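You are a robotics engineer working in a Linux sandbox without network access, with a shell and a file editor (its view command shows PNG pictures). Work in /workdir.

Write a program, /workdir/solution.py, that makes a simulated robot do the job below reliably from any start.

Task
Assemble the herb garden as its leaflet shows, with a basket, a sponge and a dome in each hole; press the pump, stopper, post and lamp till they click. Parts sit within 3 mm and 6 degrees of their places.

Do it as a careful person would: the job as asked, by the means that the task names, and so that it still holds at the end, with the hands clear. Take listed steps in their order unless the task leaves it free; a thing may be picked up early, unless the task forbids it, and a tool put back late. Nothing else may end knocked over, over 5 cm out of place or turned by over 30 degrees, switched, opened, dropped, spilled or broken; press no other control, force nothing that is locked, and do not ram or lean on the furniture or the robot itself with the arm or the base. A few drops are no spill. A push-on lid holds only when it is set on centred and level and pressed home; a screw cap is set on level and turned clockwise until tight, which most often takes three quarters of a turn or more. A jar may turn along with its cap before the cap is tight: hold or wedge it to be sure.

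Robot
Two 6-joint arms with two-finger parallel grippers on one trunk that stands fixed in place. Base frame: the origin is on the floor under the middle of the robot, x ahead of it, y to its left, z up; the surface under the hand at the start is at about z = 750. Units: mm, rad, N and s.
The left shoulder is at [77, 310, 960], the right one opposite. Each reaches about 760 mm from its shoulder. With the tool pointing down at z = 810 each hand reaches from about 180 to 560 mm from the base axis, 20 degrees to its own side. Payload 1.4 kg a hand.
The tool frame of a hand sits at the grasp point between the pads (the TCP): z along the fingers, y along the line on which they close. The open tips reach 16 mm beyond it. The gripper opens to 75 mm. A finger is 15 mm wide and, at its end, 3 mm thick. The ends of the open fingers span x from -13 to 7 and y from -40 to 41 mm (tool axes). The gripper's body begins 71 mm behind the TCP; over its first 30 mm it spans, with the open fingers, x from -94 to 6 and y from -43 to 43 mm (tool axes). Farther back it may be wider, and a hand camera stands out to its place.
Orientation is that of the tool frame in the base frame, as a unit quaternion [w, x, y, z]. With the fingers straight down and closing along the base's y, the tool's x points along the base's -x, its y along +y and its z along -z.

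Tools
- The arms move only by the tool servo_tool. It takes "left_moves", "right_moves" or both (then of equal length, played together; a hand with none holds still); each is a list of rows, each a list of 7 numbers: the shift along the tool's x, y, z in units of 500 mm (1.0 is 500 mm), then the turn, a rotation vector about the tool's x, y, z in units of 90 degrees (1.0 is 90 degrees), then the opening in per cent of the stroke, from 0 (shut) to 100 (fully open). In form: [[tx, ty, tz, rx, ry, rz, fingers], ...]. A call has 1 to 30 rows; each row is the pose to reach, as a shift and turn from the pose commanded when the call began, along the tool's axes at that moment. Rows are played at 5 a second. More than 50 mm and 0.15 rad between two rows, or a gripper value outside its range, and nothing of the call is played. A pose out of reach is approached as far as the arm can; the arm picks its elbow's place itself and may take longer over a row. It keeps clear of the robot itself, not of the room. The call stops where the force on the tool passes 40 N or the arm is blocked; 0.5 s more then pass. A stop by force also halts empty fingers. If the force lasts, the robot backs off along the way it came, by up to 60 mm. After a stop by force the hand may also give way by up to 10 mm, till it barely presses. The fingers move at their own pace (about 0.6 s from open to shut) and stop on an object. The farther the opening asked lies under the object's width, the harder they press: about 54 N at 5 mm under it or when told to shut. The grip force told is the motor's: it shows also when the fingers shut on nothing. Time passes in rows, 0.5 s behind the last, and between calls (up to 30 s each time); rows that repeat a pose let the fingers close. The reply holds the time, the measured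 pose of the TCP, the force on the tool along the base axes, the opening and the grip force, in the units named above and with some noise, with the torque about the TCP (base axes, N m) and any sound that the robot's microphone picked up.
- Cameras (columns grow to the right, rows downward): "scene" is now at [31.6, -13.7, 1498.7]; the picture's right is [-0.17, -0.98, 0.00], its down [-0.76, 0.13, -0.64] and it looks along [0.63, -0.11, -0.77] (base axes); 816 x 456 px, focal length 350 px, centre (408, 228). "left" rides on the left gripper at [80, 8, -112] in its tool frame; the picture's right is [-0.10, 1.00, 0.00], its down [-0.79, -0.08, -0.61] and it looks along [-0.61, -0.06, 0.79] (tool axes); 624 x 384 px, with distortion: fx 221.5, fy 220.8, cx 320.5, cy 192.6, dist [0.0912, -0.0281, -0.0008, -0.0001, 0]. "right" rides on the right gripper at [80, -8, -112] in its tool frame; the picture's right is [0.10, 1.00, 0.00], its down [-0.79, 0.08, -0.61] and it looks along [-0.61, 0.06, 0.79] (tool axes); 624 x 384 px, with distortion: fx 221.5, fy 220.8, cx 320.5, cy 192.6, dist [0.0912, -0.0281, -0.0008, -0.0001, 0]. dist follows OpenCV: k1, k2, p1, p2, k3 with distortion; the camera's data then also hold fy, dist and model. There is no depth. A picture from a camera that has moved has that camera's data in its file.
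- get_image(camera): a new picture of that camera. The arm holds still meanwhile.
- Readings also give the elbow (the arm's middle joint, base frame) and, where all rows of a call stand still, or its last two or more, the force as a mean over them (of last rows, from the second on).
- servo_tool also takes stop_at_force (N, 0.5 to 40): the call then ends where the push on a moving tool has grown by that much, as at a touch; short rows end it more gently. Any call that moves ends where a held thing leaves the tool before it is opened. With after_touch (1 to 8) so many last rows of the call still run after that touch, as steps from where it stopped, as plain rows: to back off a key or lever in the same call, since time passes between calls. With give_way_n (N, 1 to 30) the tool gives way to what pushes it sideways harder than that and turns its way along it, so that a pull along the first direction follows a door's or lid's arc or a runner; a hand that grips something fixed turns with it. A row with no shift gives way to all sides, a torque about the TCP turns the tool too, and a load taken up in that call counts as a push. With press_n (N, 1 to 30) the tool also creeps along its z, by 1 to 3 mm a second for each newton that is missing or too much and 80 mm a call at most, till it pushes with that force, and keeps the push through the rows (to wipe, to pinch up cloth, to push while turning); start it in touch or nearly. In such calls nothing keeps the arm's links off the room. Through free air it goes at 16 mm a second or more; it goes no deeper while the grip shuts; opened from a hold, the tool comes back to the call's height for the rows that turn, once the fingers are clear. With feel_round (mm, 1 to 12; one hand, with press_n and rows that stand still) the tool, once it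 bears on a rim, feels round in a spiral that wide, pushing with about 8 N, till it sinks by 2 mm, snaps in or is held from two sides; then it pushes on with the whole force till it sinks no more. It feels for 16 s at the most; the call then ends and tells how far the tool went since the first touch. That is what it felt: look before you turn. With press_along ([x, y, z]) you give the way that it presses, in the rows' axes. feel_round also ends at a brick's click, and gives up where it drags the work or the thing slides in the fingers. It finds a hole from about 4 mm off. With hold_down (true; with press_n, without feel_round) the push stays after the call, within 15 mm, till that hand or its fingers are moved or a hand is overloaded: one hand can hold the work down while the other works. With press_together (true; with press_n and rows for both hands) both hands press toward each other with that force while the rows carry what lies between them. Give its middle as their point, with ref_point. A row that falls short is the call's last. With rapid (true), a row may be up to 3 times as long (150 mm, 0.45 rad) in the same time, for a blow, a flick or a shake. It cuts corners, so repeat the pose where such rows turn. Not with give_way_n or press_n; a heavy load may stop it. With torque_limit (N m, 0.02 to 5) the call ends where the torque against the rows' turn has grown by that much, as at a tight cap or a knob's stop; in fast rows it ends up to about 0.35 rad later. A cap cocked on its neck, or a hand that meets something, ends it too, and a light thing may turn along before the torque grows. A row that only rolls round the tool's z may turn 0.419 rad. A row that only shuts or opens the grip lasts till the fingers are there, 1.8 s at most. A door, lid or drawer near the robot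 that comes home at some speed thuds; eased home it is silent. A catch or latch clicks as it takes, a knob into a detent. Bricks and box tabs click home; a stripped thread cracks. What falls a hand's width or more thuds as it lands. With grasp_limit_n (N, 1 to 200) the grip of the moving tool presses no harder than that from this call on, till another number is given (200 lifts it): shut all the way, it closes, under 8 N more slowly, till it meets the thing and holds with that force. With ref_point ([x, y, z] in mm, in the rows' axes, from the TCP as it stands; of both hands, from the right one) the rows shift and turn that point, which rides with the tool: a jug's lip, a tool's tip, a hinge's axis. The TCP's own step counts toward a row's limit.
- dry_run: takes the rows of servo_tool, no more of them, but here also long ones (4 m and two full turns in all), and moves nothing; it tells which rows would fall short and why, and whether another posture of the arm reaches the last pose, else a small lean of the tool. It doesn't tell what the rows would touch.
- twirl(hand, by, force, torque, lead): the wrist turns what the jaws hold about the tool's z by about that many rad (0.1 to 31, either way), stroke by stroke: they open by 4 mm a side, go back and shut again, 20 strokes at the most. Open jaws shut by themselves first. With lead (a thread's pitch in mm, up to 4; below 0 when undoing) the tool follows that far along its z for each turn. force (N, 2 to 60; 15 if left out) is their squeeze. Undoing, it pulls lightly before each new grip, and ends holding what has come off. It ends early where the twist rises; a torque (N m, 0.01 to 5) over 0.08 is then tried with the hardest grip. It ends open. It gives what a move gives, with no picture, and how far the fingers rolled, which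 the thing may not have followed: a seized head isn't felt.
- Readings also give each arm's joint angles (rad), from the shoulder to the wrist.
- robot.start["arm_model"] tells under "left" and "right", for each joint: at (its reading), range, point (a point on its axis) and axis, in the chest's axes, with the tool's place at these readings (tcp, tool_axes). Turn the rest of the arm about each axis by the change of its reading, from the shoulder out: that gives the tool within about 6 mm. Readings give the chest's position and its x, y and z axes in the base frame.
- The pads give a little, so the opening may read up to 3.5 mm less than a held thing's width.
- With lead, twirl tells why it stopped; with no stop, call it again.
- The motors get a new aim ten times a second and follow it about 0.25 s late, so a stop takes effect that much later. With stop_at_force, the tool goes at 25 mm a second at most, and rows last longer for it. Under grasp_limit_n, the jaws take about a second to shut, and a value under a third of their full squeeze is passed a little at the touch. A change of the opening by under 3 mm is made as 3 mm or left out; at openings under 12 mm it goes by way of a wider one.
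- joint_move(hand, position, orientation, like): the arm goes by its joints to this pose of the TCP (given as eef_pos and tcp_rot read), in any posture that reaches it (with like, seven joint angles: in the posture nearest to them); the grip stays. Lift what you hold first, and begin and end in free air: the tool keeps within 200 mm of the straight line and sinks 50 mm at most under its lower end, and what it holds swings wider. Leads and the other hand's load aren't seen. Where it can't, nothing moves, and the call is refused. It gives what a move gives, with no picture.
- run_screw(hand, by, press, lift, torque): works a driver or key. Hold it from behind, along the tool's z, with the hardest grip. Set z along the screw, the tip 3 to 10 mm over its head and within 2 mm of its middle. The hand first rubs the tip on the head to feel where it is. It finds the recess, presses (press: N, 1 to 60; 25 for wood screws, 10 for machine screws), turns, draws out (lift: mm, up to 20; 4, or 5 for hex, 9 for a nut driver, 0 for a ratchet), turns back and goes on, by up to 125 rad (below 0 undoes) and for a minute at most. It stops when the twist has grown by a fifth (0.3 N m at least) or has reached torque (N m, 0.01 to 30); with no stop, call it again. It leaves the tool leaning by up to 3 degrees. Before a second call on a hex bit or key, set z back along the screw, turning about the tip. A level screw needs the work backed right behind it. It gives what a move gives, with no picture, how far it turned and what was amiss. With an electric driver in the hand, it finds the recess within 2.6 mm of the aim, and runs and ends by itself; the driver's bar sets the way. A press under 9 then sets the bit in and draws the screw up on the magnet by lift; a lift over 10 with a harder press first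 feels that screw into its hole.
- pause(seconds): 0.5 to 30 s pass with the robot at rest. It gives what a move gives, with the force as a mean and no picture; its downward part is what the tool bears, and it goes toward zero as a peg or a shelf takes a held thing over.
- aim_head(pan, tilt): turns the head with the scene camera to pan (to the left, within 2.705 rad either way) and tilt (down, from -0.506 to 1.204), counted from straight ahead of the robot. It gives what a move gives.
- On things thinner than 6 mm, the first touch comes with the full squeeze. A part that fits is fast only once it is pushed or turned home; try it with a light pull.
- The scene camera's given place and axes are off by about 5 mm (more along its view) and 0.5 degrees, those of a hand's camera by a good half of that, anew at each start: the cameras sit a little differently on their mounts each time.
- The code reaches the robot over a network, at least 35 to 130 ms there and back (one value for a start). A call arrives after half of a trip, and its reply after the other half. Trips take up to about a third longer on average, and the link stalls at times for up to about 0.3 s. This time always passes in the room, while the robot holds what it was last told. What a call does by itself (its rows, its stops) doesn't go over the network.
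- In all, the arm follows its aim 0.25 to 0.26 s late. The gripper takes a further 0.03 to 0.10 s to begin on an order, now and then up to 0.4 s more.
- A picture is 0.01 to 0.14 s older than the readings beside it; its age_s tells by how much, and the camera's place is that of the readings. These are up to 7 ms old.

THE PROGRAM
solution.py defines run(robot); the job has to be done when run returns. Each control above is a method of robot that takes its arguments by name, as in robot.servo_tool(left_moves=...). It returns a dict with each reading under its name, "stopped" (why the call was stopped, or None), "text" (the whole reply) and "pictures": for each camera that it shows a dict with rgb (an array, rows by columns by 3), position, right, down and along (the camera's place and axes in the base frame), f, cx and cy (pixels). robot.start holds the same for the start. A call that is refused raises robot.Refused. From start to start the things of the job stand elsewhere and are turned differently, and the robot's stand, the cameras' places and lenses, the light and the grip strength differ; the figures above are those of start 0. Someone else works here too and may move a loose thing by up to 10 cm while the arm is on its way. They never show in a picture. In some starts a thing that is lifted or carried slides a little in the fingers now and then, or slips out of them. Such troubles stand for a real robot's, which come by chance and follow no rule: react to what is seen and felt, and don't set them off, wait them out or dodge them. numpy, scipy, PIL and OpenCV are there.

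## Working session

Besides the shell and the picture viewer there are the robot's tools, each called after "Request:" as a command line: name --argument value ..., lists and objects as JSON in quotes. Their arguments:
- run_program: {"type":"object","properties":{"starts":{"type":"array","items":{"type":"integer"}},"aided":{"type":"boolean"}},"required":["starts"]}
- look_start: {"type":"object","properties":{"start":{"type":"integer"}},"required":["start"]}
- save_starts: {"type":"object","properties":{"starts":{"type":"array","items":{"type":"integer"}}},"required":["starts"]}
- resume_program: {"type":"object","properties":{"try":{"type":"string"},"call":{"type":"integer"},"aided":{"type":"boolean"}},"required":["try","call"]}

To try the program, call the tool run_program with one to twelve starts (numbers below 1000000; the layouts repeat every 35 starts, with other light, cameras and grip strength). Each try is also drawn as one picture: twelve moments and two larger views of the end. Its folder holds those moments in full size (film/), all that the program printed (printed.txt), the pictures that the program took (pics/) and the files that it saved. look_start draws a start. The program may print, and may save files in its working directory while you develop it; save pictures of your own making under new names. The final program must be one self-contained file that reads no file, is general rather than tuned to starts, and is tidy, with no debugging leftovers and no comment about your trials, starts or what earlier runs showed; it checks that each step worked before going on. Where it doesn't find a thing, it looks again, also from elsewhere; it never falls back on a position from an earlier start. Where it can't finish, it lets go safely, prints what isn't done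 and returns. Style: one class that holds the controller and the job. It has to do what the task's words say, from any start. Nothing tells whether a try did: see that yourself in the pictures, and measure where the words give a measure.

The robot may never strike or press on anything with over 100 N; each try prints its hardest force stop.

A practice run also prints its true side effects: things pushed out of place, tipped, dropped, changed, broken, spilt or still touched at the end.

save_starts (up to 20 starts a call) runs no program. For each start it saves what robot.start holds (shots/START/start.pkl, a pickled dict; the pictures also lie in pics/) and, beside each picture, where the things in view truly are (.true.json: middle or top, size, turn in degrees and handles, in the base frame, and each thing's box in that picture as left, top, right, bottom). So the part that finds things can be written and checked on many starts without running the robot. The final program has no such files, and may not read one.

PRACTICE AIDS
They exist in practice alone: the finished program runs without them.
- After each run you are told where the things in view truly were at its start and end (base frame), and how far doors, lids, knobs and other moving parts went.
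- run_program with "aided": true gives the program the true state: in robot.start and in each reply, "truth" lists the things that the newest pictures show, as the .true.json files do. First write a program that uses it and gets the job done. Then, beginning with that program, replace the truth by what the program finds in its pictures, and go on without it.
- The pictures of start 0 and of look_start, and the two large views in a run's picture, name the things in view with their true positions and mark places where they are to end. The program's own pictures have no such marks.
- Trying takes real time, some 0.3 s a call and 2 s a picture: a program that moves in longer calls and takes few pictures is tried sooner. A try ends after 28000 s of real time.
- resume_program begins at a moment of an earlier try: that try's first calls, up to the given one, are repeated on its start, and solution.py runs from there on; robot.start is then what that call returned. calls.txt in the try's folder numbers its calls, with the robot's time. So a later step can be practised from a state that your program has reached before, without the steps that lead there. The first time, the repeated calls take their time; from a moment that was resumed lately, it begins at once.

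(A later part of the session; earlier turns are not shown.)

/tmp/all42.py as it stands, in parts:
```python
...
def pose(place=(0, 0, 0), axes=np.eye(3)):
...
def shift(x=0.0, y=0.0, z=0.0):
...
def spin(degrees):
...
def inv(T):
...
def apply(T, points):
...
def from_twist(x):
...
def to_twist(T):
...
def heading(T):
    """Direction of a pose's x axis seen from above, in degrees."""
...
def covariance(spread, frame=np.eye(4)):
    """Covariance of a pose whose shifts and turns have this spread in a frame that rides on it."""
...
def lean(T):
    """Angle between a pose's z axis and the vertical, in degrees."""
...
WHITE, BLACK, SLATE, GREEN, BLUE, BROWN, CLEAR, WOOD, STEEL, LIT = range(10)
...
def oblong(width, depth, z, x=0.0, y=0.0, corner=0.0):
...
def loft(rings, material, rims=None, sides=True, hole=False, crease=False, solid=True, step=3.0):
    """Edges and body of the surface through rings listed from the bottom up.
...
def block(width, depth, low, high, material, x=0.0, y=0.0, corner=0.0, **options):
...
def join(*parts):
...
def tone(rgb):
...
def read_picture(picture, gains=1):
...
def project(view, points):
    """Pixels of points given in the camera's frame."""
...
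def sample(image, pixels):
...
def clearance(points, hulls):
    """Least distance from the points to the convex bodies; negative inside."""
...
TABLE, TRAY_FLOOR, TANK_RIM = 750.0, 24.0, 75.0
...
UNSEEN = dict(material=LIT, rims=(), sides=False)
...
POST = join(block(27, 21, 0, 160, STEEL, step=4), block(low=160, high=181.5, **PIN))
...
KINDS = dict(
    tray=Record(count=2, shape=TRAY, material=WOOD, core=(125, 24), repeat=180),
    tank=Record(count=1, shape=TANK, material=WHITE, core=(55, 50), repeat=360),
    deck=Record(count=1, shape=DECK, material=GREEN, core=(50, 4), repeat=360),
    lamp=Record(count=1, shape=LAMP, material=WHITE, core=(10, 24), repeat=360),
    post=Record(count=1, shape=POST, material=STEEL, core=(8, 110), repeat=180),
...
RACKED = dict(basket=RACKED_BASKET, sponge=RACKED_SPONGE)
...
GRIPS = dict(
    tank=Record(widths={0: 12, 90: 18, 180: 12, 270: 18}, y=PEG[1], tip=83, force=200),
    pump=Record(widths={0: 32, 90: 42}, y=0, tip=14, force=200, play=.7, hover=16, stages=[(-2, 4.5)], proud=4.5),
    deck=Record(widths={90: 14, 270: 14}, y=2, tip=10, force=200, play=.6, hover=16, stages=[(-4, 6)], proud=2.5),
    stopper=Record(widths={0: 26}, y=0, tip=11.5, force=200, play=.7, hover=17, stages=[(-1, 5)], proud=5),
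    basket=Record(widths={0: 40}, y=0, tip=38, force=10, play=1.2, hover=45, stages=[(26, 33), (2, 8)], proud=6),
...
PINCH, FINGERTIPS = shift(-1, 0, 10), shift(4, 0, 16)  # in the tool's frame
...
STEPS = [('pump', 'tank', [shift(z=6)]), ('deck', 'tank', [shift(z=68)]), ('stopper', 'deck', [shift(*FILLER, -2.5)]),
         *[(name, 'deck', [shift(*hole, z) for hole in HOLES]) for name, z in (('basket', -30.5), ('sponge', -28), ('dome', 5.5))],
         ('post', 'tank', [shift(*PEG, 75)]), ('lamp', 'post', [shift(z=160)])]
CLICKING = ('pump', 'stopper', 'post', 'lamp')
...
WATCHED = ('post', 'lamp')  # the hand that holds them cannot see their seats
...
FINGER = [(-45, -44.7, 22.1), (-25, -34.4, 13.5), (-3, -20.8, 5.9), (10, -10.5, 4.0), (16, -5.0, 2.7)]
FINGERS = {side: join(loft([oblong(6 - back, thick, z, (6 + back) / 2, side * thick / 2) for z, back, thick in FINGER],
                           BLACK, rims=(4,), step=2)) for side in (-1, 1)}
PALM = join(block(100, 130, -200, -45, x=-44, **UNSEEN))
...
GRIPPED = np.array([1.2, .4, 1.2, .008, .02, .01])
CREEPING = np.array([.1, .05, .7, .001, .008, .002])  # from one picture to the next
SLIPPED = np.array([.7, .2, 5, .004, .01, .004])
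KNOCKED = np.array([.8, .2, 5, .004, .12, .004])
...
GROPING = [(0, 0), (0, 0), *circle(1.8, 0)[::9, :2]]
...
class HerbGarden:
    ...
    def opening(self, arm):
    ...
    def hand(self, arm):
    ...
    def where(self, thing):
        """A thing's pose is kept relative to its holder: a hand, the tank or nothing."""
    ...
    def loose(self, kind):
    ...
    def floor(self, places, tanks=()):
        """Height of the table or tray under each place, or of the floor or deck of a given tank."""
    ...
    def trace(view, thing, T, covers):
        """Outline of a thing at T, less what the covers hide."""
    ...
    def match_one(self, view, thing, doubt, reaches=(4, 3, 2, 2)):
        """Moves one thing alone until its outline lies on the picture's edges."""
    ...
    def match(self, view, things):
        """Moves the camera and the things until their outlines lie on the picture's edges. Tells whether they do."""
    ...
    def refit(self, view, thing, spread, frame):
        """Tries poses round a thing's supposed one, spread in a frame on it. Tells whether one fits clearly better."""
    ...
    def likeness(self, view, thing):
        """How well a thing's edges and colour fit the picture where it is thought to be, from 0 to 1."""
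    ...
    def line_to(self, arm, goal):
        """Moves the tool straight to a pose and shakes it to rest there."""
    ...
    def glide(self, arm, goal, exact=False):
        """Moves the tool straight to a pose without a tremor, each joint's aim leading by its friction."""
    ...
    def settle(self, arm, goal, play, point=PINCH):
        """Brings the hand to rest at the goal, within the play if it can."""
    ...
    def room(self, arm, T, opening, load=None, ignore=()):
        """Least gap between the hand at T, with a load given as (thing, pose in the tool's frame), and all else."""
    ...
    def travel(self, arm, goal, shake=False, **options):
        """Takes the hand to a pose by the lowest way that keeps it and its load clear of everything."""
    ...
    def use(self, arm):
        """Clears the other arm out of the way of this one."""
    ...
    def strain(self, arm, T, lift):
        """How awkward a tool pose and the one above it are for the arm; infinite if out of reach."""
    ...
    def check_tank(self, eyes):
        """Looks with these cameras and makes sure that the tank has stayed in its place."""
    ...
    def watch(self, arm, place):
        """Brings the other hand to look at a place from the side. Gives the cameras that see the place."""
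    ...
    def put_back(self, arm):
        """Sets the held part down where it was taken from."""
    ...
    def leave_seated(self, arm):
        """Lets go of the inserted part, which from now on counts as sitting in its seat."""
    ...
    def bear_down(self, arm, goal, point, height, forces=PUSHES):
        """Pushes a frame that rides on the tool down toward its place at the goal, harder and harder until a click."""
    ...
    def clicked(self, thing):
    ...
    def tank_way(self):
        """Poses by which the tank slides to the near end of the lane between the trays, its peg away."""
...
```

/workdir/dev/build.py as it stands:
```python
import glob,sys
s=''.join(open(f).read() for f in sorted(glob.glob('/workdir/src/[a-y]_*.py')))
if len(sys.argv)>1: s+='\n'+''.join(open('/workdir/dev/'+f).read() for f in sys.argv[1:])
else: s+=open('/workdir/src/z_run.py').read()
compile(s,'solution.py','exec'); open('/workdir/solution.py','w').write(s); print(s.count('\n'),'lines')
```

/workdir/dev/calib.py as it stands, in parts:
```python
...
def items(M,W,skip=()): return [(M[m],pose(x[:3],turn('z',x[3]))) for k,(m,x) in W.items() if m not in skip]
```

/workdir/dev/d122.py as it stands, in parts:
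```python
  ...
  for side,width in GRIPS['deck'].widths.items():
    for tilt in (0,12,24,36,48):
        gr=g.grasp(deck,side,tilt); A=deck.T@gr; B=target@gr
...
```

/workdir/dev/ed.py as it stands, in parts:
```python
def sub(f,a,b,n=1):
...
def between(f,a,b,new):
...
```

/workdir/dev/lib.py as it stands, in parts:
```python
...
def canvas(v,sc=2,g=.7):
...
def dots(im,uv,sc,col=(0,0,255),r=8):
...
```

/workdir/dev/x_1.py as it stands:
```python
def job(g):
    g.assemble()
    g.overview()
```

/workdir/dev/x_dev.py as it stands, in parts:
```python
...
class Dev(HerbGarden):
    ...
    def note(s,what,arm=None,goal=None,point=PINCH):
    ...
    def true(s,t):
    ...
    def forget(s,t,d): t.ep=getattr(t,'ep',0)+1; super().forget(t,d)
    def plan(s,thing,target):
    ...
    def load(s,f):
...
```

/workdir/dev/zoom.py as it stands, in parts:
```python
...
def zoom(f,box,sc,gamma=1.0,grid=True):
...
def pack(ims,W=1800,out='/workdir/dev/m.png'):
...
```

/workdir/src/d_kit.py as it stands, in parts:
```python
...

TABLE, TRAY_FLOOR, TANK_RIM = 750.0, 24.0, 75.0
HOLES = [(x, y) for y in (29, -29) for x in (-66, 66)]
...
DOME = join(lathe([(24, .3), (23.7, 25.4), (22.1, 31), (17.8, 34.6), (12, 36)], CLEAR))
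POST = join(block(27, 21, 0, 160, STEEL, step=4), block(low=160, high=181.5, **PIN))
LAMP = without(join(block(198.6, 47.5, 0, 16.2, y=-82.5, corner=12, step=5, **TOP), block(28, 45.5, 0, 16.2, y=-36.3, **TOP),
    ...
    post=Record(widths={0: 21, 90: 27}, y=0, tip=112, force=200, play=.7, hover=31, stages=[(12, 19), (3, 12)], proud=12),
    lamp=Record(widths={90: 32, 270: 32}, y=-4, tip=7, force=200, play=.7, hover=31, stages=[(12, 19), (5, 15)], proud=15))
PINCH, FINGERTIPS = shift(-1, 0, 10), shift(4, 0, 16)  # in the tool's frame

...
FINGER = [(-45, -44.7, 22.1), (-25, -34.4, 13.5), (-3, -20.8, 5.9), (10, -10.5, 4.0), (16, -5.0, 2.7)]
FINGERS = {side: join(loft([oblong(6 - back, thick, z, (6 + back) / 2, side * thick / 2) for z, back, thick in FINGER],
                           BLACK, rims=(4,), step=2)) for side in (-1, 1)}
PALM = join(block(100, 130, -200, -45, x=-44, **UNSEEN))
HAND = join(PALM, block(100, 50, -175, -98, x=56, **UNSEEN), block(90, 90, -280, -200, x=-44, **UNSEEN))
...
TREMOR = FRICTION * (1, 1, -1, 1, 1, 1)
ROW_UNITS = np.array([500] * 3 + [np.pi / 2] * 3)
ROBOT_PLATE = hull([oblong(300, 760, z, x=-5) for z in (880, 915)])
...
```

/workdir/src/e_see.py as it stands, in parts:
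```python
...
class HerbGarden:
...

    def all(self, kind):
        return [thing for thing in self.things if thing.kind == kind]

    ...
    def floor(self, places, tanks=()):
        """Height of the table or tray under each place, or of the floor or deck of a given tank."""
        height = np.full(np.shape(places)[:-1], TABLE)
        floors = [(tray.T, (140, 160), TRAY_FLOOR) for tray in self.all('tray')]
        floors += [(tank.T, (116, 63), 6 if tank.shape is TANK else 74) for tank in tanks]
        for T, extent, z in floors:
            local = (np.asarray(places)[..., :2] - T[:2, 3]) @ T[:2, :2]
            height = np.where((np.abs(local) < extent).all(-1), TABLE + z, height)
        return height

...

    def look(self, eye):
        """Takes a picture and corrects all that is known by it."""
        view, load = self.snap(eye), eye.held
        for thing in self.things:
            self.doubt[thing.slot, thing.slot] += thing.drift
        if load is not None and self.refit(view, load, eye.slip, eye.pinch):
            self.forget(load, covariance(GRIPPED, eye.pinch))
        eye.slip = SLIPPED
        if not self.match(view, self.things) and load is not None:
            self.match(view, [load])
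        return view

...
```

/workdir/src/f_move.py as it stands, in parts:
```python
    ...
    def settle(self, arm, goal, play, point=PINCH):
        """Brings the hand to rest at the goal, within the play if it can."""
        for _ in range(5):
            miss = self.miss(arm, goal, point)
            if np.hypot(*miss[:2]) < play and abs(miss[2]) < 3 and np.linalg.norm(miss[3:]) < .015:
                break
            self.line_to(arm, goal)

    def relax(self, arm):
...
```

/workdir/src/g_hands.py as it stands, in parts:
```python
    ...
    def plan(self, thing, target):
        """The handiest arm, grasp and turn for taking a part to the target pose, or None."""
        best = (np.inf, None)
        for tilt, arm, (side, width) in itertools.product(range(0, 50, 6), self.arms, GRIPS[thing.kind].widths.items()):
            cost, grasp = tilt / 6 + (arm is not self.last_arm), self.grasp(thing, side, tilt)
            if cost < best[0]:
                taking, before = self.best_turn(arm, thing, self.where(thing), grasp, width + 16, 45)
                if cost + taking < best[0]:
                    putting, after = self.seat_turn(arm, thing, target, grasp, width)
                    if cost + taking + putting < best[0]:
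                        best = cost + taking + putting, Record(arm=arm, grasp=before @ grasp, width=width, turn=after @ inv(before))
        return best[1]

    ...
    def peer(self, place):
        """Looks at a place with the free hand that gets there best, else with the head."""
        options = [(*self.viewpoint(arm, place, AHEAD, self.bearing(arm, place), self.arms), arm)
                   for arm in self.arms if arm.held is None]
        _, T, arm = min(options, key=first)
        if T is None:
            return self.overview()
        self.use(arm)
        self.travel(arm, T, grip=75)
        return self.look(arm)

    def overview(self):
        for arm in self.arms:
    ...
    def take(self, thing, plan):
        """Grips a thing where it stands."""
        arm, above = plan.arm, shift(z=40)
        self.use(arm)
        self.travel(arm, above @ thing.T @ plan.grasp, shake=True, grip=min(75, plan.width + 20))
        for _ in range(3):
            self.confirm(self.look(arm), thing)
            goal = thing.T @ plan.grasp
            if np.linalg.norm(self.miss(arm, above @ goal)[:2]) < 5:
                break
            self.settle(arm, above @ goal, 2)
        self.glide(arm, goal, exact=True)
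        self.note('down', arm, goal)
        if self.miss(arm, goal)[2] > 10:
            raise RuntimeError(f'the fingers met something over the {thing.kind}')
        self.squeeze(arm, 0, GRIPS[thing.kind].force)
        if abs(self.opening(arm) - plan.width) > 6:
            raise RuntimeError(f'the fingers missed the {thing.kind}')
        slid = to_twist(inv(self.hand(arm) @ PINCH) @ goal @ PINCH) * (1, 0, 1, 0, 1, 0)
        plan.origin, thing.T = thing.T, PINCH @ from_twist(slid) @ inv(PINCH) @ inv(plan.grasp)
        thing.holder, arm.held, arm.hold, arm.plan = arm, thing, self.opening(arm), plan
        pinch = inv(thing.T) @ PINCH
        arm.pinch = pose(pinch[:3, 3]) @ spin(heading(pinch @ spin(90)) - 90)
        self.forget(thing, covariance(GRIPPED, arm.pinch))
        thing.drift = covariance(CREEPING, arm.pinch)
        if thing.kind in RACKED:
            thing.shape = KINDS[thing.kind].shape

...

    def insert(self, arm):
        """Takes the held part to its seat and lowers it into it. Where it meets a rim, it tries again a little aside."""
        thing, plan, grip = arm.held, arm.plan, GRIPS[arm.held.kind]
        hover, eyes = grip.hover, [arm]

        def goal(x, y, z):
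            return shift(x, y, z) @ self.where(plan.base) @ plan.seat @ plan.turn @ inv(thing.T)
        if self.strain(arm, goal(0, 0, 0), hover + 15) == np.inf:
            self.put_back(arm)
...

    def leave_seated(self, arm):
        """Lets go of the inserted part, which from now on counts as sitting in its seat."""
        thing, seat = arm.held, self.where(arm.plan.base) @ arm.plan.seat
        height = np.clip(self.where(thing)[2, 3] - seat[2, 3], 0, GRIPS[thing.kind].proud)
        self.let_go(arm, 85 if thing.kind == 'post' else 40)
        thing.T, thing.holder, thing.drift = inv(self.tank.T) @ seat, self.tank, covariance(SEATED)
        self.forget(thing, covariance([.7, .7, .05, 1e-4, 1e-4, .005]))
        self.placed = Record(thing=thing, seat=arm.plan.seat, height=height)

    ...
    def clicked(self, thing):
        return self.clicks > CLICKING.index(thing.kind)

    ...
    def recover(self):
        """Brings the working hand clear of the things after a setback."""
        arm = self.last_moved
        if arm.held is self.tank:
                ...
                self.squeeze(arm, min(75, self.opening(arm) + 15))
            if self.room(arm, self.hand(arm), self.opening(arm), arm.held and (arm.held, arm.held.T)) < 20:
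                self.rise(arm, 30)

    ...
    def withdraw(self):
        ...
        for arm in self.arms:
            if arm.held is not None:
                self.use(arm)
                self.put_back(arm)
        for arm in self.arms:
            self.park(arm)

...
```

```bash
cd /workdir/dev; cat mv.py | head -20; python3 mv.py 019 2>&1 | cut -c1-200 | head -14; cat > pd.py <<'E'
from lib import *
import __main__,re; __main__.Record=Record
out=[]
for d in sorted(glob.glob('/workdir/runs/01[6-9]*')):
    if not os.path.exists(d+'/looks.pkl'): continue
    L=open(d+'/dev.txt').read().split('\n'); a=b=None
    for l in L:
        if 'PLAN post' in l and a is None: a=int(l.split()[0]); side=l.split()[3]
        if a and b is None and re.match(r' *\d+ in 12',l): b=int(l.split()[0])
    if not b: continue
    st,log=pickle.load(open(d+'/log.pkl','rb')); looks=[k for k in pickle.load(open(d+'/looks.pkl','rb')) if a<k.n<b and k.eye!='scene']
    held=[k for k in looks if any(t.kind=='post' and t.held for t in k.things)]
    if not held: continue
    fin=held[-1]; rel=fin.mount@[t for t in fin.things if t.kind=='post'][0].T
    for k in looks:
        if k.n<held[0].n: continue
        t=[t for t in k.things if t.kind=='post'][0]
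        out.append(dict(run=d[-12:],n=k.n,own=t.held,first=k is held[0],T=t.T,rel=rel,mount=k.mount,opening=k.opening,gains=k.gains,pic=log[k.n-1][2]['pictures'][k.eye]))
pickle.dump(out,open('post.pkl','wb')); print(len(out),len({o['run'] for o in out}))
import zoom
ims=[]
for o in [o for o in out if o['own'] and not o['first']][::6][:8]: ims.append(cv2.imdecode(o['pic']['rgb'],1)[:,230:410,::-1].copy())
for o in [o for o in out if not o['own']][::7][:8]:
    p=dict(o['pic']); p['rgb']=cv2.imdecode(p['rgb'],1); v=read_picture(p); c=project(v,o['T'][:3,3]).astype(int); ims.append(cv2.resize(p['rgb'][max(0,c[1]-50):c[1]+70,c[0]-45:c[0]+45,::-1],None,fx=2,fy=2))
zoom.pack(ims,1500)
E
python3 pd.py
```

```text
# true moves of things between calls
import pickle,sys,glob,numpy as np
for d in sorted(glob.glob('/workdir/runs/'+sys.argv[1]+'*')):
    st,log=pickle.load(open(d+'/log.pkl','rb')); prev=st['truth']; out=[]
    for i,(n,k,c) in enumerate(log):
        t=c.get('truth')
        if not t: continue
        hands=[np.array(c[a+'_eef_pos']) for a in ('left','right') if a+'_eef_pos' in c] or hands
        if len(t)==len(prev) and all(a['name']==b['name'] for a,b in zip(t,prev)):
            for a,b in zip(prev,t):
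                m=np.linalg.norm(np.subtract(a['centre'],b['centre']))
                if m>6 and min(np.linalg.norm(h-b['centre']) for h in hands)>(130 if 'tank' in a['name'] or 'post' in a['name'] else 45) and abs(a['centre'][2]-b['centre'][2])<1000: out.append('%d %s %s->%s tilt %s'%(i+1,a['name'].split()[-1],np.int32(a['centre']),np.int32(b['centre']),b.get('tilt')))
        prev=t
    print('==',d.split('/')[-1]); print('\n'.join(out[:int(sys.argv[2]) if len(sys.argv)>2 else 8]))
== 019_start117
199 sponge [ 356 -161  831]->[ 355 -159  818] tilt 0
217 sponge [ 296 -161  831]->[ 297 -161  818] tilt 0
293 dome [402 101 792]->[318  73 792] tilt 0
== 019_start118
56 deck [ 298 -445  787]->[ 328 -441  787] tilt 0
235 sponge [250 -51 831]->[250 -52 818] tilt 0
== 019_start119

== 019_start120
125 basket [549  81 832]->[ 301 -225  865] tilt 1
128 basket [ 301 -225  865]->[ 298 -234  860] tilt 1
129 basket [ 298 -234  860]->[ 295 -231  853] tilt 1
133 basket [ 297 -233  857]->[ 297 -234  842] tilt 1
134 22
```

View /workdir/dev/m.png

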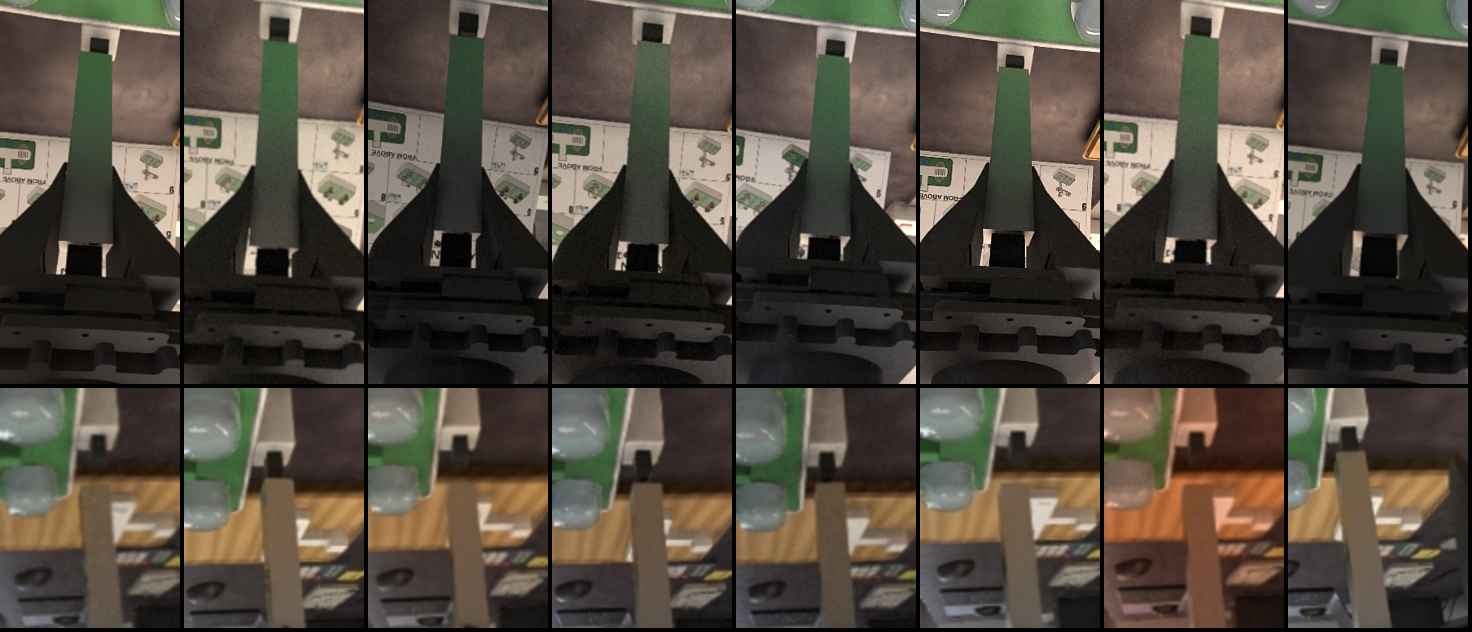

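```bash
cd /workdir/dev; cat ed.py; cat > tp.py <<'E'
from lib import *
import sys
from multiprocessing import Pool
DATA=[d for d in pickle.load(open('post.pkl','rb')) if d['own']]
class G(HerbGarden):
    def __init__(s): pass
    def in_view(s,v,t): return inv(v.mount)@t.T
    def covers(s,v): return [(None,FINGERS[k],inv(v.mount)@shift(y=k*v.opening/2)) for k in FINGERS]+[(None,PALM,inv(v.mount))]
SZ=11
exec(os.environ.get('PATCH',''))
def view(d):
    p=dict(d['pic']); p['rgb']=cv2.imdecode(p['rgb'],1); v=read_picture(p,d['gains']); v.mount=d['mount']; v.opening=d['opening']; return v
def one(i,draw=False):
    d=DATA[i]; v=view(d); g=G(); K=KINDS['post']; true=d['rel']; rng=np.random.default_rng(i); out=[]
    pin=inv(true)@PINCH; pin=pose(pin[:3,3])@spin(heading(pin@spin(90))-90)
    for dz in (0,-8,-18,-28):
        e=rng.normal(size=6)*[.5,.2,1,.003,.006,.003]; e[2]+=dz
        t=Record(kind='post',shape=POST,material=K.material,core=K.core,T=true@pin@from_twist(e)@inv(pin),match=None)
        sp=SLIPPED.copy(); sp[2]=SZ; l0=g.likeness(v,t)
        r=g.refit(v,t,sp,pin)
        g.match_one(v,t,covariance(GRIPPED,pin),(7,5,4,3,3,2,2))
        x=to_twist(inv(true@pin)@t.T@pin); out.append([r,x[0],x[1],x[2],np.degrees(x[4]),g.likeness(v,t),l0,t.match or 0])
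        if draw and dz==0:
            im=canvas(v); dots(im,g.trace(v,t,g.in_view(v,t),g.covers(v)).pixels,2); return im[:620,500:780]
    return out
if __name__=='__main__':
    R=np.array(Pool(4).map(one,range(len(DATA))),float); F=np.array([d['first'] for d in DATA]); ok=np.array(['126' not in d['run'] for d in DATA])
    for name,sel in (('first',F&ok),('hover',~F&ok)):
        s='%s n%d like %.2f (min %.2f) match %.2f '%(name,sel.sum(),np.median(R[sel,0,5]),R[sel,0,5].min(),np.median(R[sel,0,7]))
        for m in range(4):
            r=R[sel,m]; s+='| refit %2d%% x %4.1f±%.1f z %4.1f±%.1f p %.1f±%.1f bad %2d%% '%(100*r[:,0].mean(),r[:,1].mean(),r[:,1].std(),np.median(r[:,3]),r[:,3].std(),r[:,4].mean(),r[:,4].std(),100*np.mean(abs(r[:,3])>4))
        print(s)
    print([(d['n'],R[i,0,[0,3,5,6]].round(2).tolist()) for i,d in enumerate(DATA) if not ok[i]][:3])
    if len(sys.argv)>1:
        import zoom; zoom.pack([one(i,True) for i in range(0,len(DATA),11)][:6],1900)
E
python3 tp.py; export PATCH='PALM=join(block(100,130,-200,-64,x=-44,**UNSEEN)); POST=join(block(27,21,0,160,STEEL,step=5,crease=True),block(low=160,high=181.5,**PIN))'; python3 tp.py 1
```

```text
def sub(f,a,b,n=1):
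    f='/workdir/src/'+{'a':'a_geometry','b':'b_shapes','c':'c_camera','d':'d_kit','e':'e_see','f':'f_move','g':'g_hands','h':'h_job'}.get(f,f)+'.py'
    s=open(f).read(); assert s.count(a)>=1,(f,a); open(f,'w').write(s.replace(a,b,n))
def between(f,a,b,new):
    f='/workdir/src/'+{'a':'a_geometry','b':'b_shapes','c':'c_camera','d':'d_kit','e':'e_see','f':'f_move','g':'g_hands','h':'h_job'}.get(f,f)+'.py'
    s=open(f).read(); i=s.index(a); j=s.index(b,i) if b else len(s); open(f,'w').write(s[:i]+new+s[j:])
first n21 like 0.70 (min 0.58) match 0.79 | refit  9% x  0.0±0.4 z  0.2±0.8 p -0.3±0.3 bad  0% | refit 38% x  0.2±0.8 z -6.8±4.4 p -0.4±0.9 bad 61% | refit 23% x  0.1±0.6 z -17.5±7.6 p -0.2±0.3 bad 76% | refit 19% x -0.0±0.4 z -27.7±10.8 p -0.2±0.3 bad 80% 
hover n52 like 0.19 (min 0.07) match 0.17 | refit  0% x -0.1±0.5 z  0.1±1.1 p 0.1±0.6 bad  0% | refit  0% x  0.2±0.5 z -7.9±0.9 p -0.2±0.5 bad 100% | refit  0% x -0.1±0.4 z -18.0±1.1 p 0.1±0.4 bad 100% | refit  0% x -0.0±0.6 z -28.0±1.1 p 0.1±0.8 bad 100% 
[(326, [0.0, -0.49, 0.66, 0.66]), (329, [0.0, -0.11, 0.29, 0.29]), (337, [0.0, 0.71, 0.19, 0.19])]
first n21 like 0.67 (min 0.56) match 0.75 | refit  9% x  0.0±0.7 z -0.2±1.0 p -0.3±0.5 bad  0% | refit 47% x  0.0±0.5 z -5.3±4.3 p 0.0±0.5 bad 52% | refit 47% x -0.1±0.6 z -16.2±9.3 p -0.0±0.4 bad 57% | refit 66% x -0.1±0.9 z -0.8±15.1 p 0.1±0.6 bad 52% 
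hover n52 like 0.35 (min 0.24) match 0.37 | refit  1% x -0.1±0.5 z  0.1±0.9 p 0.1±0.5 bad  0% | refit  5% x  0.1±0.5 z -7.7±3.1 p -0.0±0.4 bad 96% | refit 13% x  0.0±0.6 z -17.5±6.4 p 0.1±0.5 bad 86% | refit 34% x  0.0±0.7 z -26.4±15.3 p 0.1±0.6 bad 78% 
[(326, [1.0, -26.94, 0.65, 0.46]), (329, [1.0, 15.45, 0.55, 0.27]), (337, [1.0, 15.4, 0.49, 0.19])]
```

View /workdir/dev/m.png

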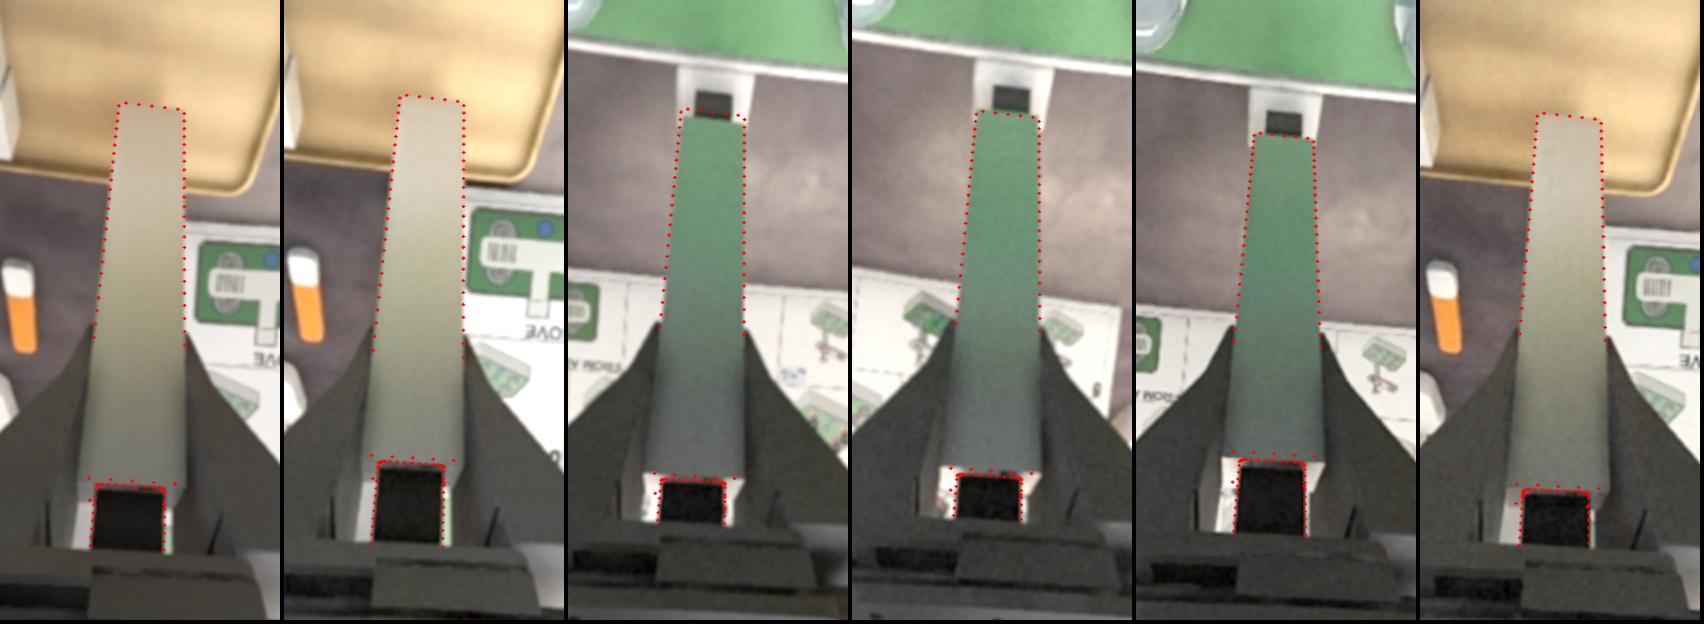

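```bash
cd /workdir/dev; cat > tp2.py <<'E'
from tp import *
def scan(s,view,post):
    T=s.in_view(view,post); eye=inv(T)[:2,3]; front=np.sign(eye)*(np.abs(eye)==np.abs(eye).max())
    slides=np.arange(-6,45,.5)
    def brightness(half,heights):
        pts=np.array([[(*(front*half+front[::-1]*side),z-slide) for z in heights for side in (-4,0,4)] for slide in slides])
        return tone(sample(view.rgb,project(view,apply(T,pts))))[...,0].mean(1)
    step=brightness((13.5,10.5),(155,157,159))-brightness((9,6),(161,163,165,168))
    return slides,step
R=[]
for i,d in enumerate(DATA):
    v=view(d); t=Record(T=d['rel']); sl,st=scan(G(),v,t); k=st.argmax(); far=st[abs(sl-sl[k])>8].max()
    tl=lean(d['rel']); R.append((sl[k],st[k],far,180-tl,d['first']))
    if abs(sl[k])>2.5 or st[k]<.45: print(d['run'],d['n'],'slide %.1f step %.2f other %.2f tilt %.0f'%R[-1][:4])
R=np.array(R); ok=abs(R[:,0])<8; print(len(R),R[ok,0].mean(),R[ok,0].std(),np.percentile(R[:,1],[0,10,50]),R[:,2].max(),np.unique(R[:,3].round()))
E
export PATCH=''; python3 tp2.py
```

```text
018_start115 340 slide -3.0 step 1.92 other 0.24 tilt 24
019_start121 341 slide 3.0 step 1.78 other 0.17 tilt 24
019_start126 326 slide 25.5 step 1.58 other 0.28 tilt 31
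019_start126 329 slide 25.0 step 1.41 other 0.20 tilt 31
019_start126 337 slide 22.5 step 1.61 other 0.16 tilt 31
019_start126 345 slide 22.0 step 1.60 other 0.18 tilt 31
019_start126 353 slide 16.5 step 1.58 other 0.19 tilt 31
78 -0.7191780821917808 1.3897528640305994 [1.41 1.52 1.69] 0.35825252532958984 [18. 23. 24. 30. 31. 36. 37.]
```

```bash
cd /workdir/dev; cp -r ../src ../src_old3; cat > e.py <<'E'
from ed import *
sub('d',"TABLE, TRAY_FLOOR, TANK_RIM = 750.0, 24.0, 75.0","TABLE, TRAY_FLOOR, TRAY_RIM, TANK_RIM = 750.0, 24.0, 30.0, 75.0")
sub('d',"POST = join(block(27, 21, 0, 160, STEEL, step=4)","POST = join(block(27, 21, 0, 160, STEEL, crease=True, step=4)")
sub('d',"""FINGERS = {side: join(loft([oblong(6 - back, thick, z, (6 + back) / 2, side * thick / 2) for z, back, thick in FINGER],
                           BLACK, rims=(4,), step=2)) for side in (-1, 1)}
PALM = join(block(100, 130, -200, -45, x=-44, **UNSEEN))""","""FINGERS = {side: join(loft([oblong(6 - back, thick, z, (6 + back) / 2, side * thick / 2) for z, back, thick in FINGER],
                           BLACK, rims=(4,), step=2), block(60, 30, -64, -45, x=-24, y=side * 15, **UNSEEN)) for side in (-1, 1)}
PALM = join(block(100, 130, -200, -64, x=-44, **UNSEEN))""")
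sub('d',"lamp=Record(widths={90: 32, 270: 32}, y=-4, tip=7,","lamp=Record(widths={90: 32, 270: 32}, y=-4, tip=7.5,")
sub('d',"PINCH, FINGERTIPS =","TILTS = (*range(0, 50, 6), -6, -12, -18, -24)  # degrees by which the fingers may point ahead\nPINCH, FINGERTIPS =")
sub('e',"""        floors = [(tray.T, (140, 160), TRAY_FLOOR) for tray in self.all('tray')]
""","""        floors = [(tray.T, *part) for part in (((152, 172), TRAY_RIM), ((133, 153), TRAY_FLOOR)) for tray in self.all('tray')]
""")
sub('e','"""Height of the table or tray under each place, or of the floor or deck of a given tank."""','"""Height of the table, tray or tray\'s rim at each place, or of the floor or deck of a given tank."""')
sub('e',"""    def all(self, kind):""","""    def note_grip(self, arm):
        \"\"\"Notes that the held part has newly come to rest in the fingers.\"\"\"
        pinch = inv(arm.held.T) @ PINCH
        arm.pinch = pose(pinch[:3, 3]) @ spin(heading(pinch @ spin(90)) - 90)
        self.forget(arm.held, covariance(GRIPPED, arm.pinch))
        arm.held.drift = covariance(CREEPING, arm.pinch)

    def all(self, kind):""")
sub('e',"""    def look(self, eye):""","""    def follow_post(self, view, post):
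        \"\"\"Finds how far the held post has slid, by the step from its shaft to its dark pin. Tells whether it has.\"\"\"
        T, slides = self.in_view(view, post), np.arange(-20, 45, .5)
        eye = inv(T)[:2, 3]
        front = np.sign(eye) * (np.abs(eye) == np.abs(eye).max())

        def brightness(half, heights):
            points = np.array([(*(front * half + front[::-1] * side), z) for z in heights for side in (-4, 0, 4)])
            return tone(sample(view.rgb, project(view, apply(T, points - slides[:, None, None] * (0, 0, 1)))))[..., 0].mean(1)
        steps = brightness((13.5, 10.5), (155, 157, 159)) - brightness((9, 6), (161, 163, 165, 168))
        slide = slides[steps.argmax()]
        self.note('post slide %.1f step %.2f' % (slide, steps.max()))
        if steps.max() < .7 or abs(slide) < 4:
            return False
        post.T = post.T @ shift(z=-slide)
        return True

    def look(self, eye):""")
sub('e',"""        if load is not None and self.refit(view, load, eye.slip, eye.pinch):
            self.forget(load, covariance(GRIPPED, eye.pinch))
""","""        if load is not None:
            moved = self.follow_post(view, load) if load.kind == 'post' else self.refit(view, load, eye.slip, eye.pinch)
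            if moved or eye.slip is KNOCKED:
                self.note_grip(eye)
""")
sub('f',"""        for _ in range(5):
            miss = self.miss(arm, goal, point)
            if np.hypot(*miss[:2]) < play and abs(miss[2]) < 3 and np.linalg.norm(miss[3:]) < .015:
                break
            self.line_to(arm, goal)
""","""        clicks = self.clicks
        for attempt in range(5):
            miss = self.miss(arm, goal, point)
            there = np.hypot(*miss[:2]) < play and abs(miss[2]) < 3 and np.linalg.norm(miss[3:]) < .015
            if there or self.clicks > clicks or attempt > 1 and miss[2] > HELD_UP:
                break
            self.line_to(arm, goal)
""")
sub('f',"Brings the hand to rest at the goal, within the play if it can.","Brings the hand to rest at the goal, within the play unless something holds it up.")
sub('d',"ROW_UNITS =","HELD_UP = 7  # mm over its goal at which a hand counts as resting on something\nROW_UNITS =")
sub('g',"in itertools.product(range(0, 50, 6), self.arms, GRIPS[thing.kind].widths.items()):\n            cost, grasp = tilt / 6 +","in itertools.product(TILTS, self.arms, GRIPS[thing.kind].widths.items()):\n            cost, grasp = max(tilt / 6, -tilt / 2) +")
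sub('g',"if abs(self.opening(arm) - plan.width) > 6:","if not -7.5 < self.opening(arm) - plan.width < 3:")
sub('g',"""        pinch = inv(thing.T) @ PINCH
        arm.pinch = pose(pinch[:3, 3]) @ spin(heading(pinch @ spin(90)) - 90)
        self.forget(thing, covariance(GRIPPED, arm.pinch))
        thing.drift = covariance(CREEPING, arm.pinch)
""","""        self.note_grip(arm)
""")
between('g',"    def insert(self, arm):","    def leave_seated",'''    def seat_pose(self, arm, x=0, y=0, z=0):
        """The tool's pose that has the held part this far from its seat."""
        return shift(x, y, z) @ self.where(arm.plan.base) @ arm.plan.seat @ arm.plan.turn @ inv(arm.held.T)

    def align(self, arm, eyes, x, y):
        """Brings the held part to rest just over its seat. Tells whether it hangs free there."""
        thing, grip = arm.held, GRIPS[arm.held.kind]
        for _ in range(3):
            goal = self.seat_pose(arm, x, y, grip.hover)
            self.settle(arm, goal, grip.play, thing.T)
            if self.clicked(thing) or self.miss(arm, goal, thing.T)[2] > HELD_UP:
                return False
            self.check_tank(eyes)
            self.note('hover', arm, self.seat_pose(arm, x, y, grip.hover), thing.T)
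            miss = self.miss(arm, self.seat_pose(arm, x, y, grip.hover), thing.T)
            if np.hypot(*miss[:2]) < 1.5 * grip.play and miss[2] > -4:
                break
        return True

    def lower(self, arm, x, y):
        """Lowers the held part into its seat. Tells whether it went in."""
        thing, grip, goal = arm.held, GRIPS[arm.held.kind], self.seat_pose(arm, x, y)
        for z, limit in grip.stages:
            self.glide(arm, shift(z=z) @ goal)
            self.note('in %d' % z, arm, goal, thing.T)
            miss = self.miss(arm, goal, thing.T)
            if self.clicked(thing):
                return True
            if miss[2] > limit or thing.kind == 'deck' and np.hypot(*miss[3:5]) > .015:
                return False
        if thing.kind == 'lamp':
            self.bear_down(arm, goal, thing.T, grip.proud)
        return True

    def insert(self, arm):
        """Takes the held part to its seat and lowers it into it. Where it meets a rim, it tries again a little aside."""
        thing, above, eyes = arm.held, GRIPS[arm.held.kind].hover + 15, [arm]
        self.use(arm)
        self.look(arm)
        if self.strain(arm, self.seat_pose(arm), above) == np.inf:
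            self.put_back(arm)
            raise RuntimeError(f'the seat of the {thing.kind} is out of reach')
        self.travel(arm, self.seat_pose(arm, z=above + 15 * (thing.kind == 'post')), shake=True)
        if thing.kind in WATCHED:
            eyes = self.watch(arm, apply(self.where(arm.plan.base) @ arm.plan.seat, (0, 0, 22)))
        self.check_tank(eyes)
        for x, y in GROPING:
            if self.align(arm, eyes, x, y) and self.lower(arm, x, y) or self.clicked(thing):
                return
            arm.slip = KNOCKED
            self.glide(arm, self.seat_pose(arm, x, y, above))
            self.look(arm)
        raise RuntimeError(f'the {thing.kind} does not go into its seat')

''')
sub('g',"return self.clicks > CLICKING.index(thing.kind)","return thing.kind in CLICKING and self.clicks > CLICKING.index(thing.kind)")
sub('g',"""        self.use(arm)
        self.look(arm)
        self.insert(arm)
        self.leave_seated(arm)
""","""        if not self.clicked(arm.held):
            self.insert(arm)
        self.leave_seated(arm)
""")
sub('g',"""            if self.room(arm, self.hand(arm), self.opening(arm), arm.held and (arm.held, arm.held.T)) < 20:""","""            elif self.clicked(arm.held):
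                return
            if self.room(arm, self.hand(arm), self.opening(arm), arm.held and (arm.held, arm.held.T)) < 20:""")
sub('g',"""            if arm.held is not None:
                self.use(arm)
                self.put_back(arm)
""","""            if arm.held is not None and self.clicked(arm.held):
                self.leave_seated(arm)
            elif arm.held is not None:
                self.use(arm)
                self.put_back(arm)
""")
E
python3 e.py && python3 build.py x_dev.py x_1.py && export PATCH='' && python3 th.py 2>&1 | cut -c1-220; sed -i 's/for tilt in (0,12,24,36,48)/for tilt in (-6,-12,-18)/' d122.py; python3 d122.py | cut -c1-150
```

```text
1625 lines
sponge  like 0.61 | still refit 33% x -0.0±0.9 z -0.2±1.0 p ±0.5 bad  2% | slid refit 95% x  0.2±0.9 z -0.0±1.8 p ±0.6 bad  7% | knock refit 91% x  0.5±2.9 z -0.2±1.2 p ±3.5 bad 15% 
dome    like 0.83 | still refit 58% x -0.1±0.9 z  0.3±1.2 p ±0.7 bad  2% | slid refit 97% x -0.2±0.8 z  0.5±1.3 p ±0.6 bad  3% | knock refit 81% x -0.2±2.2 z  0.6±1.3 p ±6.8 bad 32% 
stopper like 0.72 | still refit 56% x  0.1±0.9 z -0.2±1.4 p ±0.6 bad  2% | slid refit 90% x -0.2±1.0 z  0.1±1.9 p ±0.6 bad  9% | knock refit 90% x  0.3±1.7 z -0.2±1.7 p ±4.1 bad 25% 
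basket  like 0.47 | still refit 21% x -0.1±0.9 z  0.4±0.6 p ±0.6 bad  1% | slid refit 88% x  0.5±1.2 z  0.3±1.4 p ±0.7 bad 13% | knock refit 65% x  1.3±5.7 z  0.2±1.0 p ±7.5 bad 45% 
pump    like 0.54 | still refit 30% x  0.1±0.9 z -0.1±2.2 p ±0.6 bad  2% | slid refit 83% x -0.4±1.2 z -2.9±6.6 p ±0.5 bad 39% | knock refit 76% x  0.9±4.0 z -0.4±6.5 p ±9.7 bad 60% 
deck    like 0.82 | still refit 85% x  0.3±1.5 z -0.3±0.6 p ±0.3 bad 10% | slid refit 100% x  0.3±1.5 z -0.3±0.6 p ±0.3 bad 10% | knock refit 100% x  0.3±1.5 z -0.3±0.6 p ±0.3 bad 10% 
deck [ 247.12 -394.96  774.  ] -90.27729894890463 tank [273.43 -66.04 750.  ] -89.90338350093707 [('tray', array([ 330., -396.]), 90), ('tray', array(
right 90 -6 take 0.4 0.0 [-0.4  0.3  2.3  0.7  1.6 -0.3] put 0.8 0.0 [0.7 0.5 1.8 1.  1.5 0.7]
right 90 -12 take 0.5 0.0 [-0.3  0.4  2.2  0.8  1.6 -0.3] put 1.3 0.0 [0.7 0.6 1.7 1.1 1.4 0.7]
right 90 -18 take 0.5 0.0 [-0.3  0.5  2.1  0.9  1.7 -0.3] put 4.3 0.0 [0.6 0.7 1.6 1.2 1.4 0.6]
right 270 -6 take inf inf [-0.6 -0.1  2.8  0.4  1.5  2.5] put inf 0.0 [ 1.   0.2  2.2  0.7  1.7 -2.1]
right 270 -12 take inf inf [-0.7 -0.2  2.8  0.3  1.4  2.5] put inf 0.0 [ 1.   0.2  2.3  0.6  1.8 -2.1]
right 270 -18 take inf inf [-0.8 -0.2  2.9  0.2  1.4  2.4] put inf 0.0 [ 1.1  0.2  2.3  0.5  1.9 -2. ]
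```

```bash
cd /workdir/dev; cat > mv2.py <<'E'
import pickle,sys,glob,re,numpy as np
for d in sorted(glob.glob('/workdir/runs/'+sys.argv[1]+'*')):
    if not glob.glob(d+'/log.pkl'): continue
    st,log=pickle.load(open(d+'/log.pkl','rb'))
    if not st.get('truth'): continue
    for l in open(d+'/dev.txt'):
        m=re.match(r' *(\d+) SETBACK the (\w+) is not where',l)
        if not m: continue
        n,kind=int(m[1]),m[2]; a=[x for x in st['truth'] if x['name'].split()[-1]==kind]; b=[x for x in log[n-1][2].get('truth',[]) if x['name'].split()[-1]==kind]
        for y in b:
            x=min(a,key=lambda x:np.linalg.norm(np.subtract(x['centre'],y['centre']))) if a else None
            if x and 8<np.linalg.norm(np.subtract(x['centre'],y['centre']))<130 and abs(x['centre'][2]-y['centre'][2])<12: print(d[-12:],n,kind,x['centre'],np.subtract(y['centre'],x['centre']),x.get('turn'),y.get('turn'))
E
python3 mv2.py 01[6-9]; python3 - <<'E'
import pickle
st,log=pickle.load(open('/workdir/runs/019_start121/log.pkl','rb')); print(st['truth'][0])
E
grep -h -B3 'lamp is not' /workdir/runs/01[89]*/dev.txt | grep -E 'find|PLAN' | cut -c1-100; grep -h 'find lamp' /workdir/runs/019_start121/dev.txt
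```

```text
016_start103 76 stopper [320.0, 105.0, 784.0] [ -2. -56.   0.] None None
016_start104 316 dome [352.0, 106.0, 792.0] [-56.  34.   0.] None None
018_start112 80 stopper [320.0, 305.0, 784.0] [-18. -59.   0.] None None
019_start117 294 dome [402.0, 101.0, 792.0] [-84. -28.   0.] None None
019_start118 57 deck [298.0, -445.0, 787.0] [30.  4.  0.] None None
019_start126 71 stopper [320.0, 155.0, 784.0] [  6. -96.   0.] None None
019_start127 280 dome [352.0, 179.0, 792.0] [-38.   3.   0.] None None
{'name': 'garden tank', 'centre': [417.0, -159.0, 798.0], 'size': [240.0, 165.0, 97.0], 'yaw': -170.0, 'tilt': 0, 'foot_top_z': [750.0, 847.0]}
375  find lamp 0.55 [ 440.2 -431.1  774. ] -90/0
  3  find lamp 0.72 [ 494.8 -444.6  774. ] -91/0
375  find lamp 0.55 [ 440.2 -431.1  774. ] -90/0
```

```bash
cd /workdir/dev; cat > mc.py <<'E'
from lib import *
import sys,re,__main__,collections
from multiprocessing import Pool
__main__.Record=Record
class G(HerbGarden):
    def __init__(s): pass
    def note(s,*a): pass
def one(f):
    g=G(); g.__dict__.update(pickle.load(open(f,'rb'))); kind=g.todo[0]; base=[b for k,b,_ in STEPS if k==kind][0]; rng=np.random.default_rng(0); out=[]
    if any(a.held for a in g.arms) or not g.loose(kind) or g.tank.T is None or not g.all(base): return []
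    if kind=='pump': g.tank.T=g.tank_way()[-1]
    for trial in range(9):
        t=g.loose(kind)[0]; T0=t.T
        if trial:
            if kind in RACKED: break
            for _ in range(200):
                a=rng.uniform(0,6.3); t.T=shift(*(rng.uniform(30,100)*np.array([np.cos(a),np.sin(a)])),0)@T0
                pts=apply(t.T,t.shape.edges[::3,:3])
                if (g.floor(pts)==774).all() and all(clearance(apply(inv(g.where(o)),pts),o.shape.hulls)>6 for o in g.things if o is not t and o.shape.hulls): break
            else: t.T=T0; continue
        ok=any(g.plan(t,g.where(g.all(base)[0])@seat) for seat in g.free)
        out.append((kind,trial>0,ok,f.split('/')[-2][-3:],t.T[:2,3].round(),round(heading(t.T)))); t.T=T0
    return out
fs=[]
for d in sorted(glob.glob('/workdir/runs/'+sys.argv[1]+'*')):
    seen={}
    for f in sorted(glob.glob(d+'/state_*'),key=lambda f:int(f.split('_')[-2])): seen.setdefault(f.split('_')[-1],f)
    fs+=seen.values()
R=[r for o in Pool(4).map(one,fs) for r in o]; c=collections.Counter((r[0],r[1],r[2]) for r in R)
for k in KINDS:
    if c[k,False,True]: print(k,'plain',c[k,False,True],c[k,False,False],'moved',c[k,True,True],c[k,True,False],[(r[3],*r[4].astype(int).tolist(),r[5]) for r in R if r[0]==k and not r[2]][:7])
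E
time python3 mc.py '01[89]'
```

```text
deck plain 24 0 moved 192 0 []
lamp plain 17 0 moved 136 0 []
post plain 18 0 moved 144 0 []
stopper plain 23 0 moved 184 0 []
dome plain 18 0 moved 144 0 []
basket plain 23 0 moved 0 0 []
sponge plain 23 0 moved 0 0 []
pump plain 24 0 moved 192 0 []
real	1m0.760s
user	1m59.743s
sys	0m0.120s
```

```bash
cd /workdir/dev; cat > e.py <<'E'
from ed import *
sub('g',"""        raise RuntimeError(f'the {thing.kind} does not go into its seat')""","""        self.put_back(arm)
        raise RuntimeError(f'the {thing.kind} does not go into its seat')""")
E
python3 e.py; cat x_r.py; cat resume.json; ls /workdir/runs/019_start126/state_*post*; ls /workdir/runs | tail -3
```

```text
import glob
def job(g):
    import json
    cfg=json.load(open('/workdir/dev/resume.json'))
    best=None
    for f in cfg:
        d=os.path.dirname(f); n=int(os.path.basename(f).split('_')[1])
        log=pickle.load(open(d+'/log.pkl','rb'))[1]
        base=0
        c=[c for _,_,c in log[:n] if 'right_eef_pos' in c][-1]
        e=np.abs(np.r_[c['right_eef_pos'],c['left_eef_pos']]-np.r_[g.robot.start['right_eef_pos'],g.robot.start['left_eef_pos']]).max() if 'right_eef_pos' in g.robot.start else 0
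        if best is None or e<best[0]: best=(e,f)
    say('resume',best); g.load(best[1]); g.assemble(); g.overview()
["/workdir/runs/016_start101/state_385_lamp.pkl", "/workdir/runs/016_start102/state_384_lamp.pkl", "/workdir/runs/016_start103/state_360_lamp.pkl", "/workdir/runs/016_start104/state_376_lamp.pkl"]/workdir/runs/019_start126/state_318_post.pkl
/workdir/runs/019_start126/state_367_post.pkl
/workdir/runs/019_start126/state_413_post.pkl
/workdir/runs/019_start126/state_458_post.pkl
/workdir/runs/019_start126/state_503_post.pkl
019_start126
019_start127
019_start128
```

```bash
cd /workdir/dev; echo '["/workdir/runs/019_start126/state_318_post.pkl"]' > resume.json; python3 build.py x_dev.py x_r.py
```

```text
1636 lines
```

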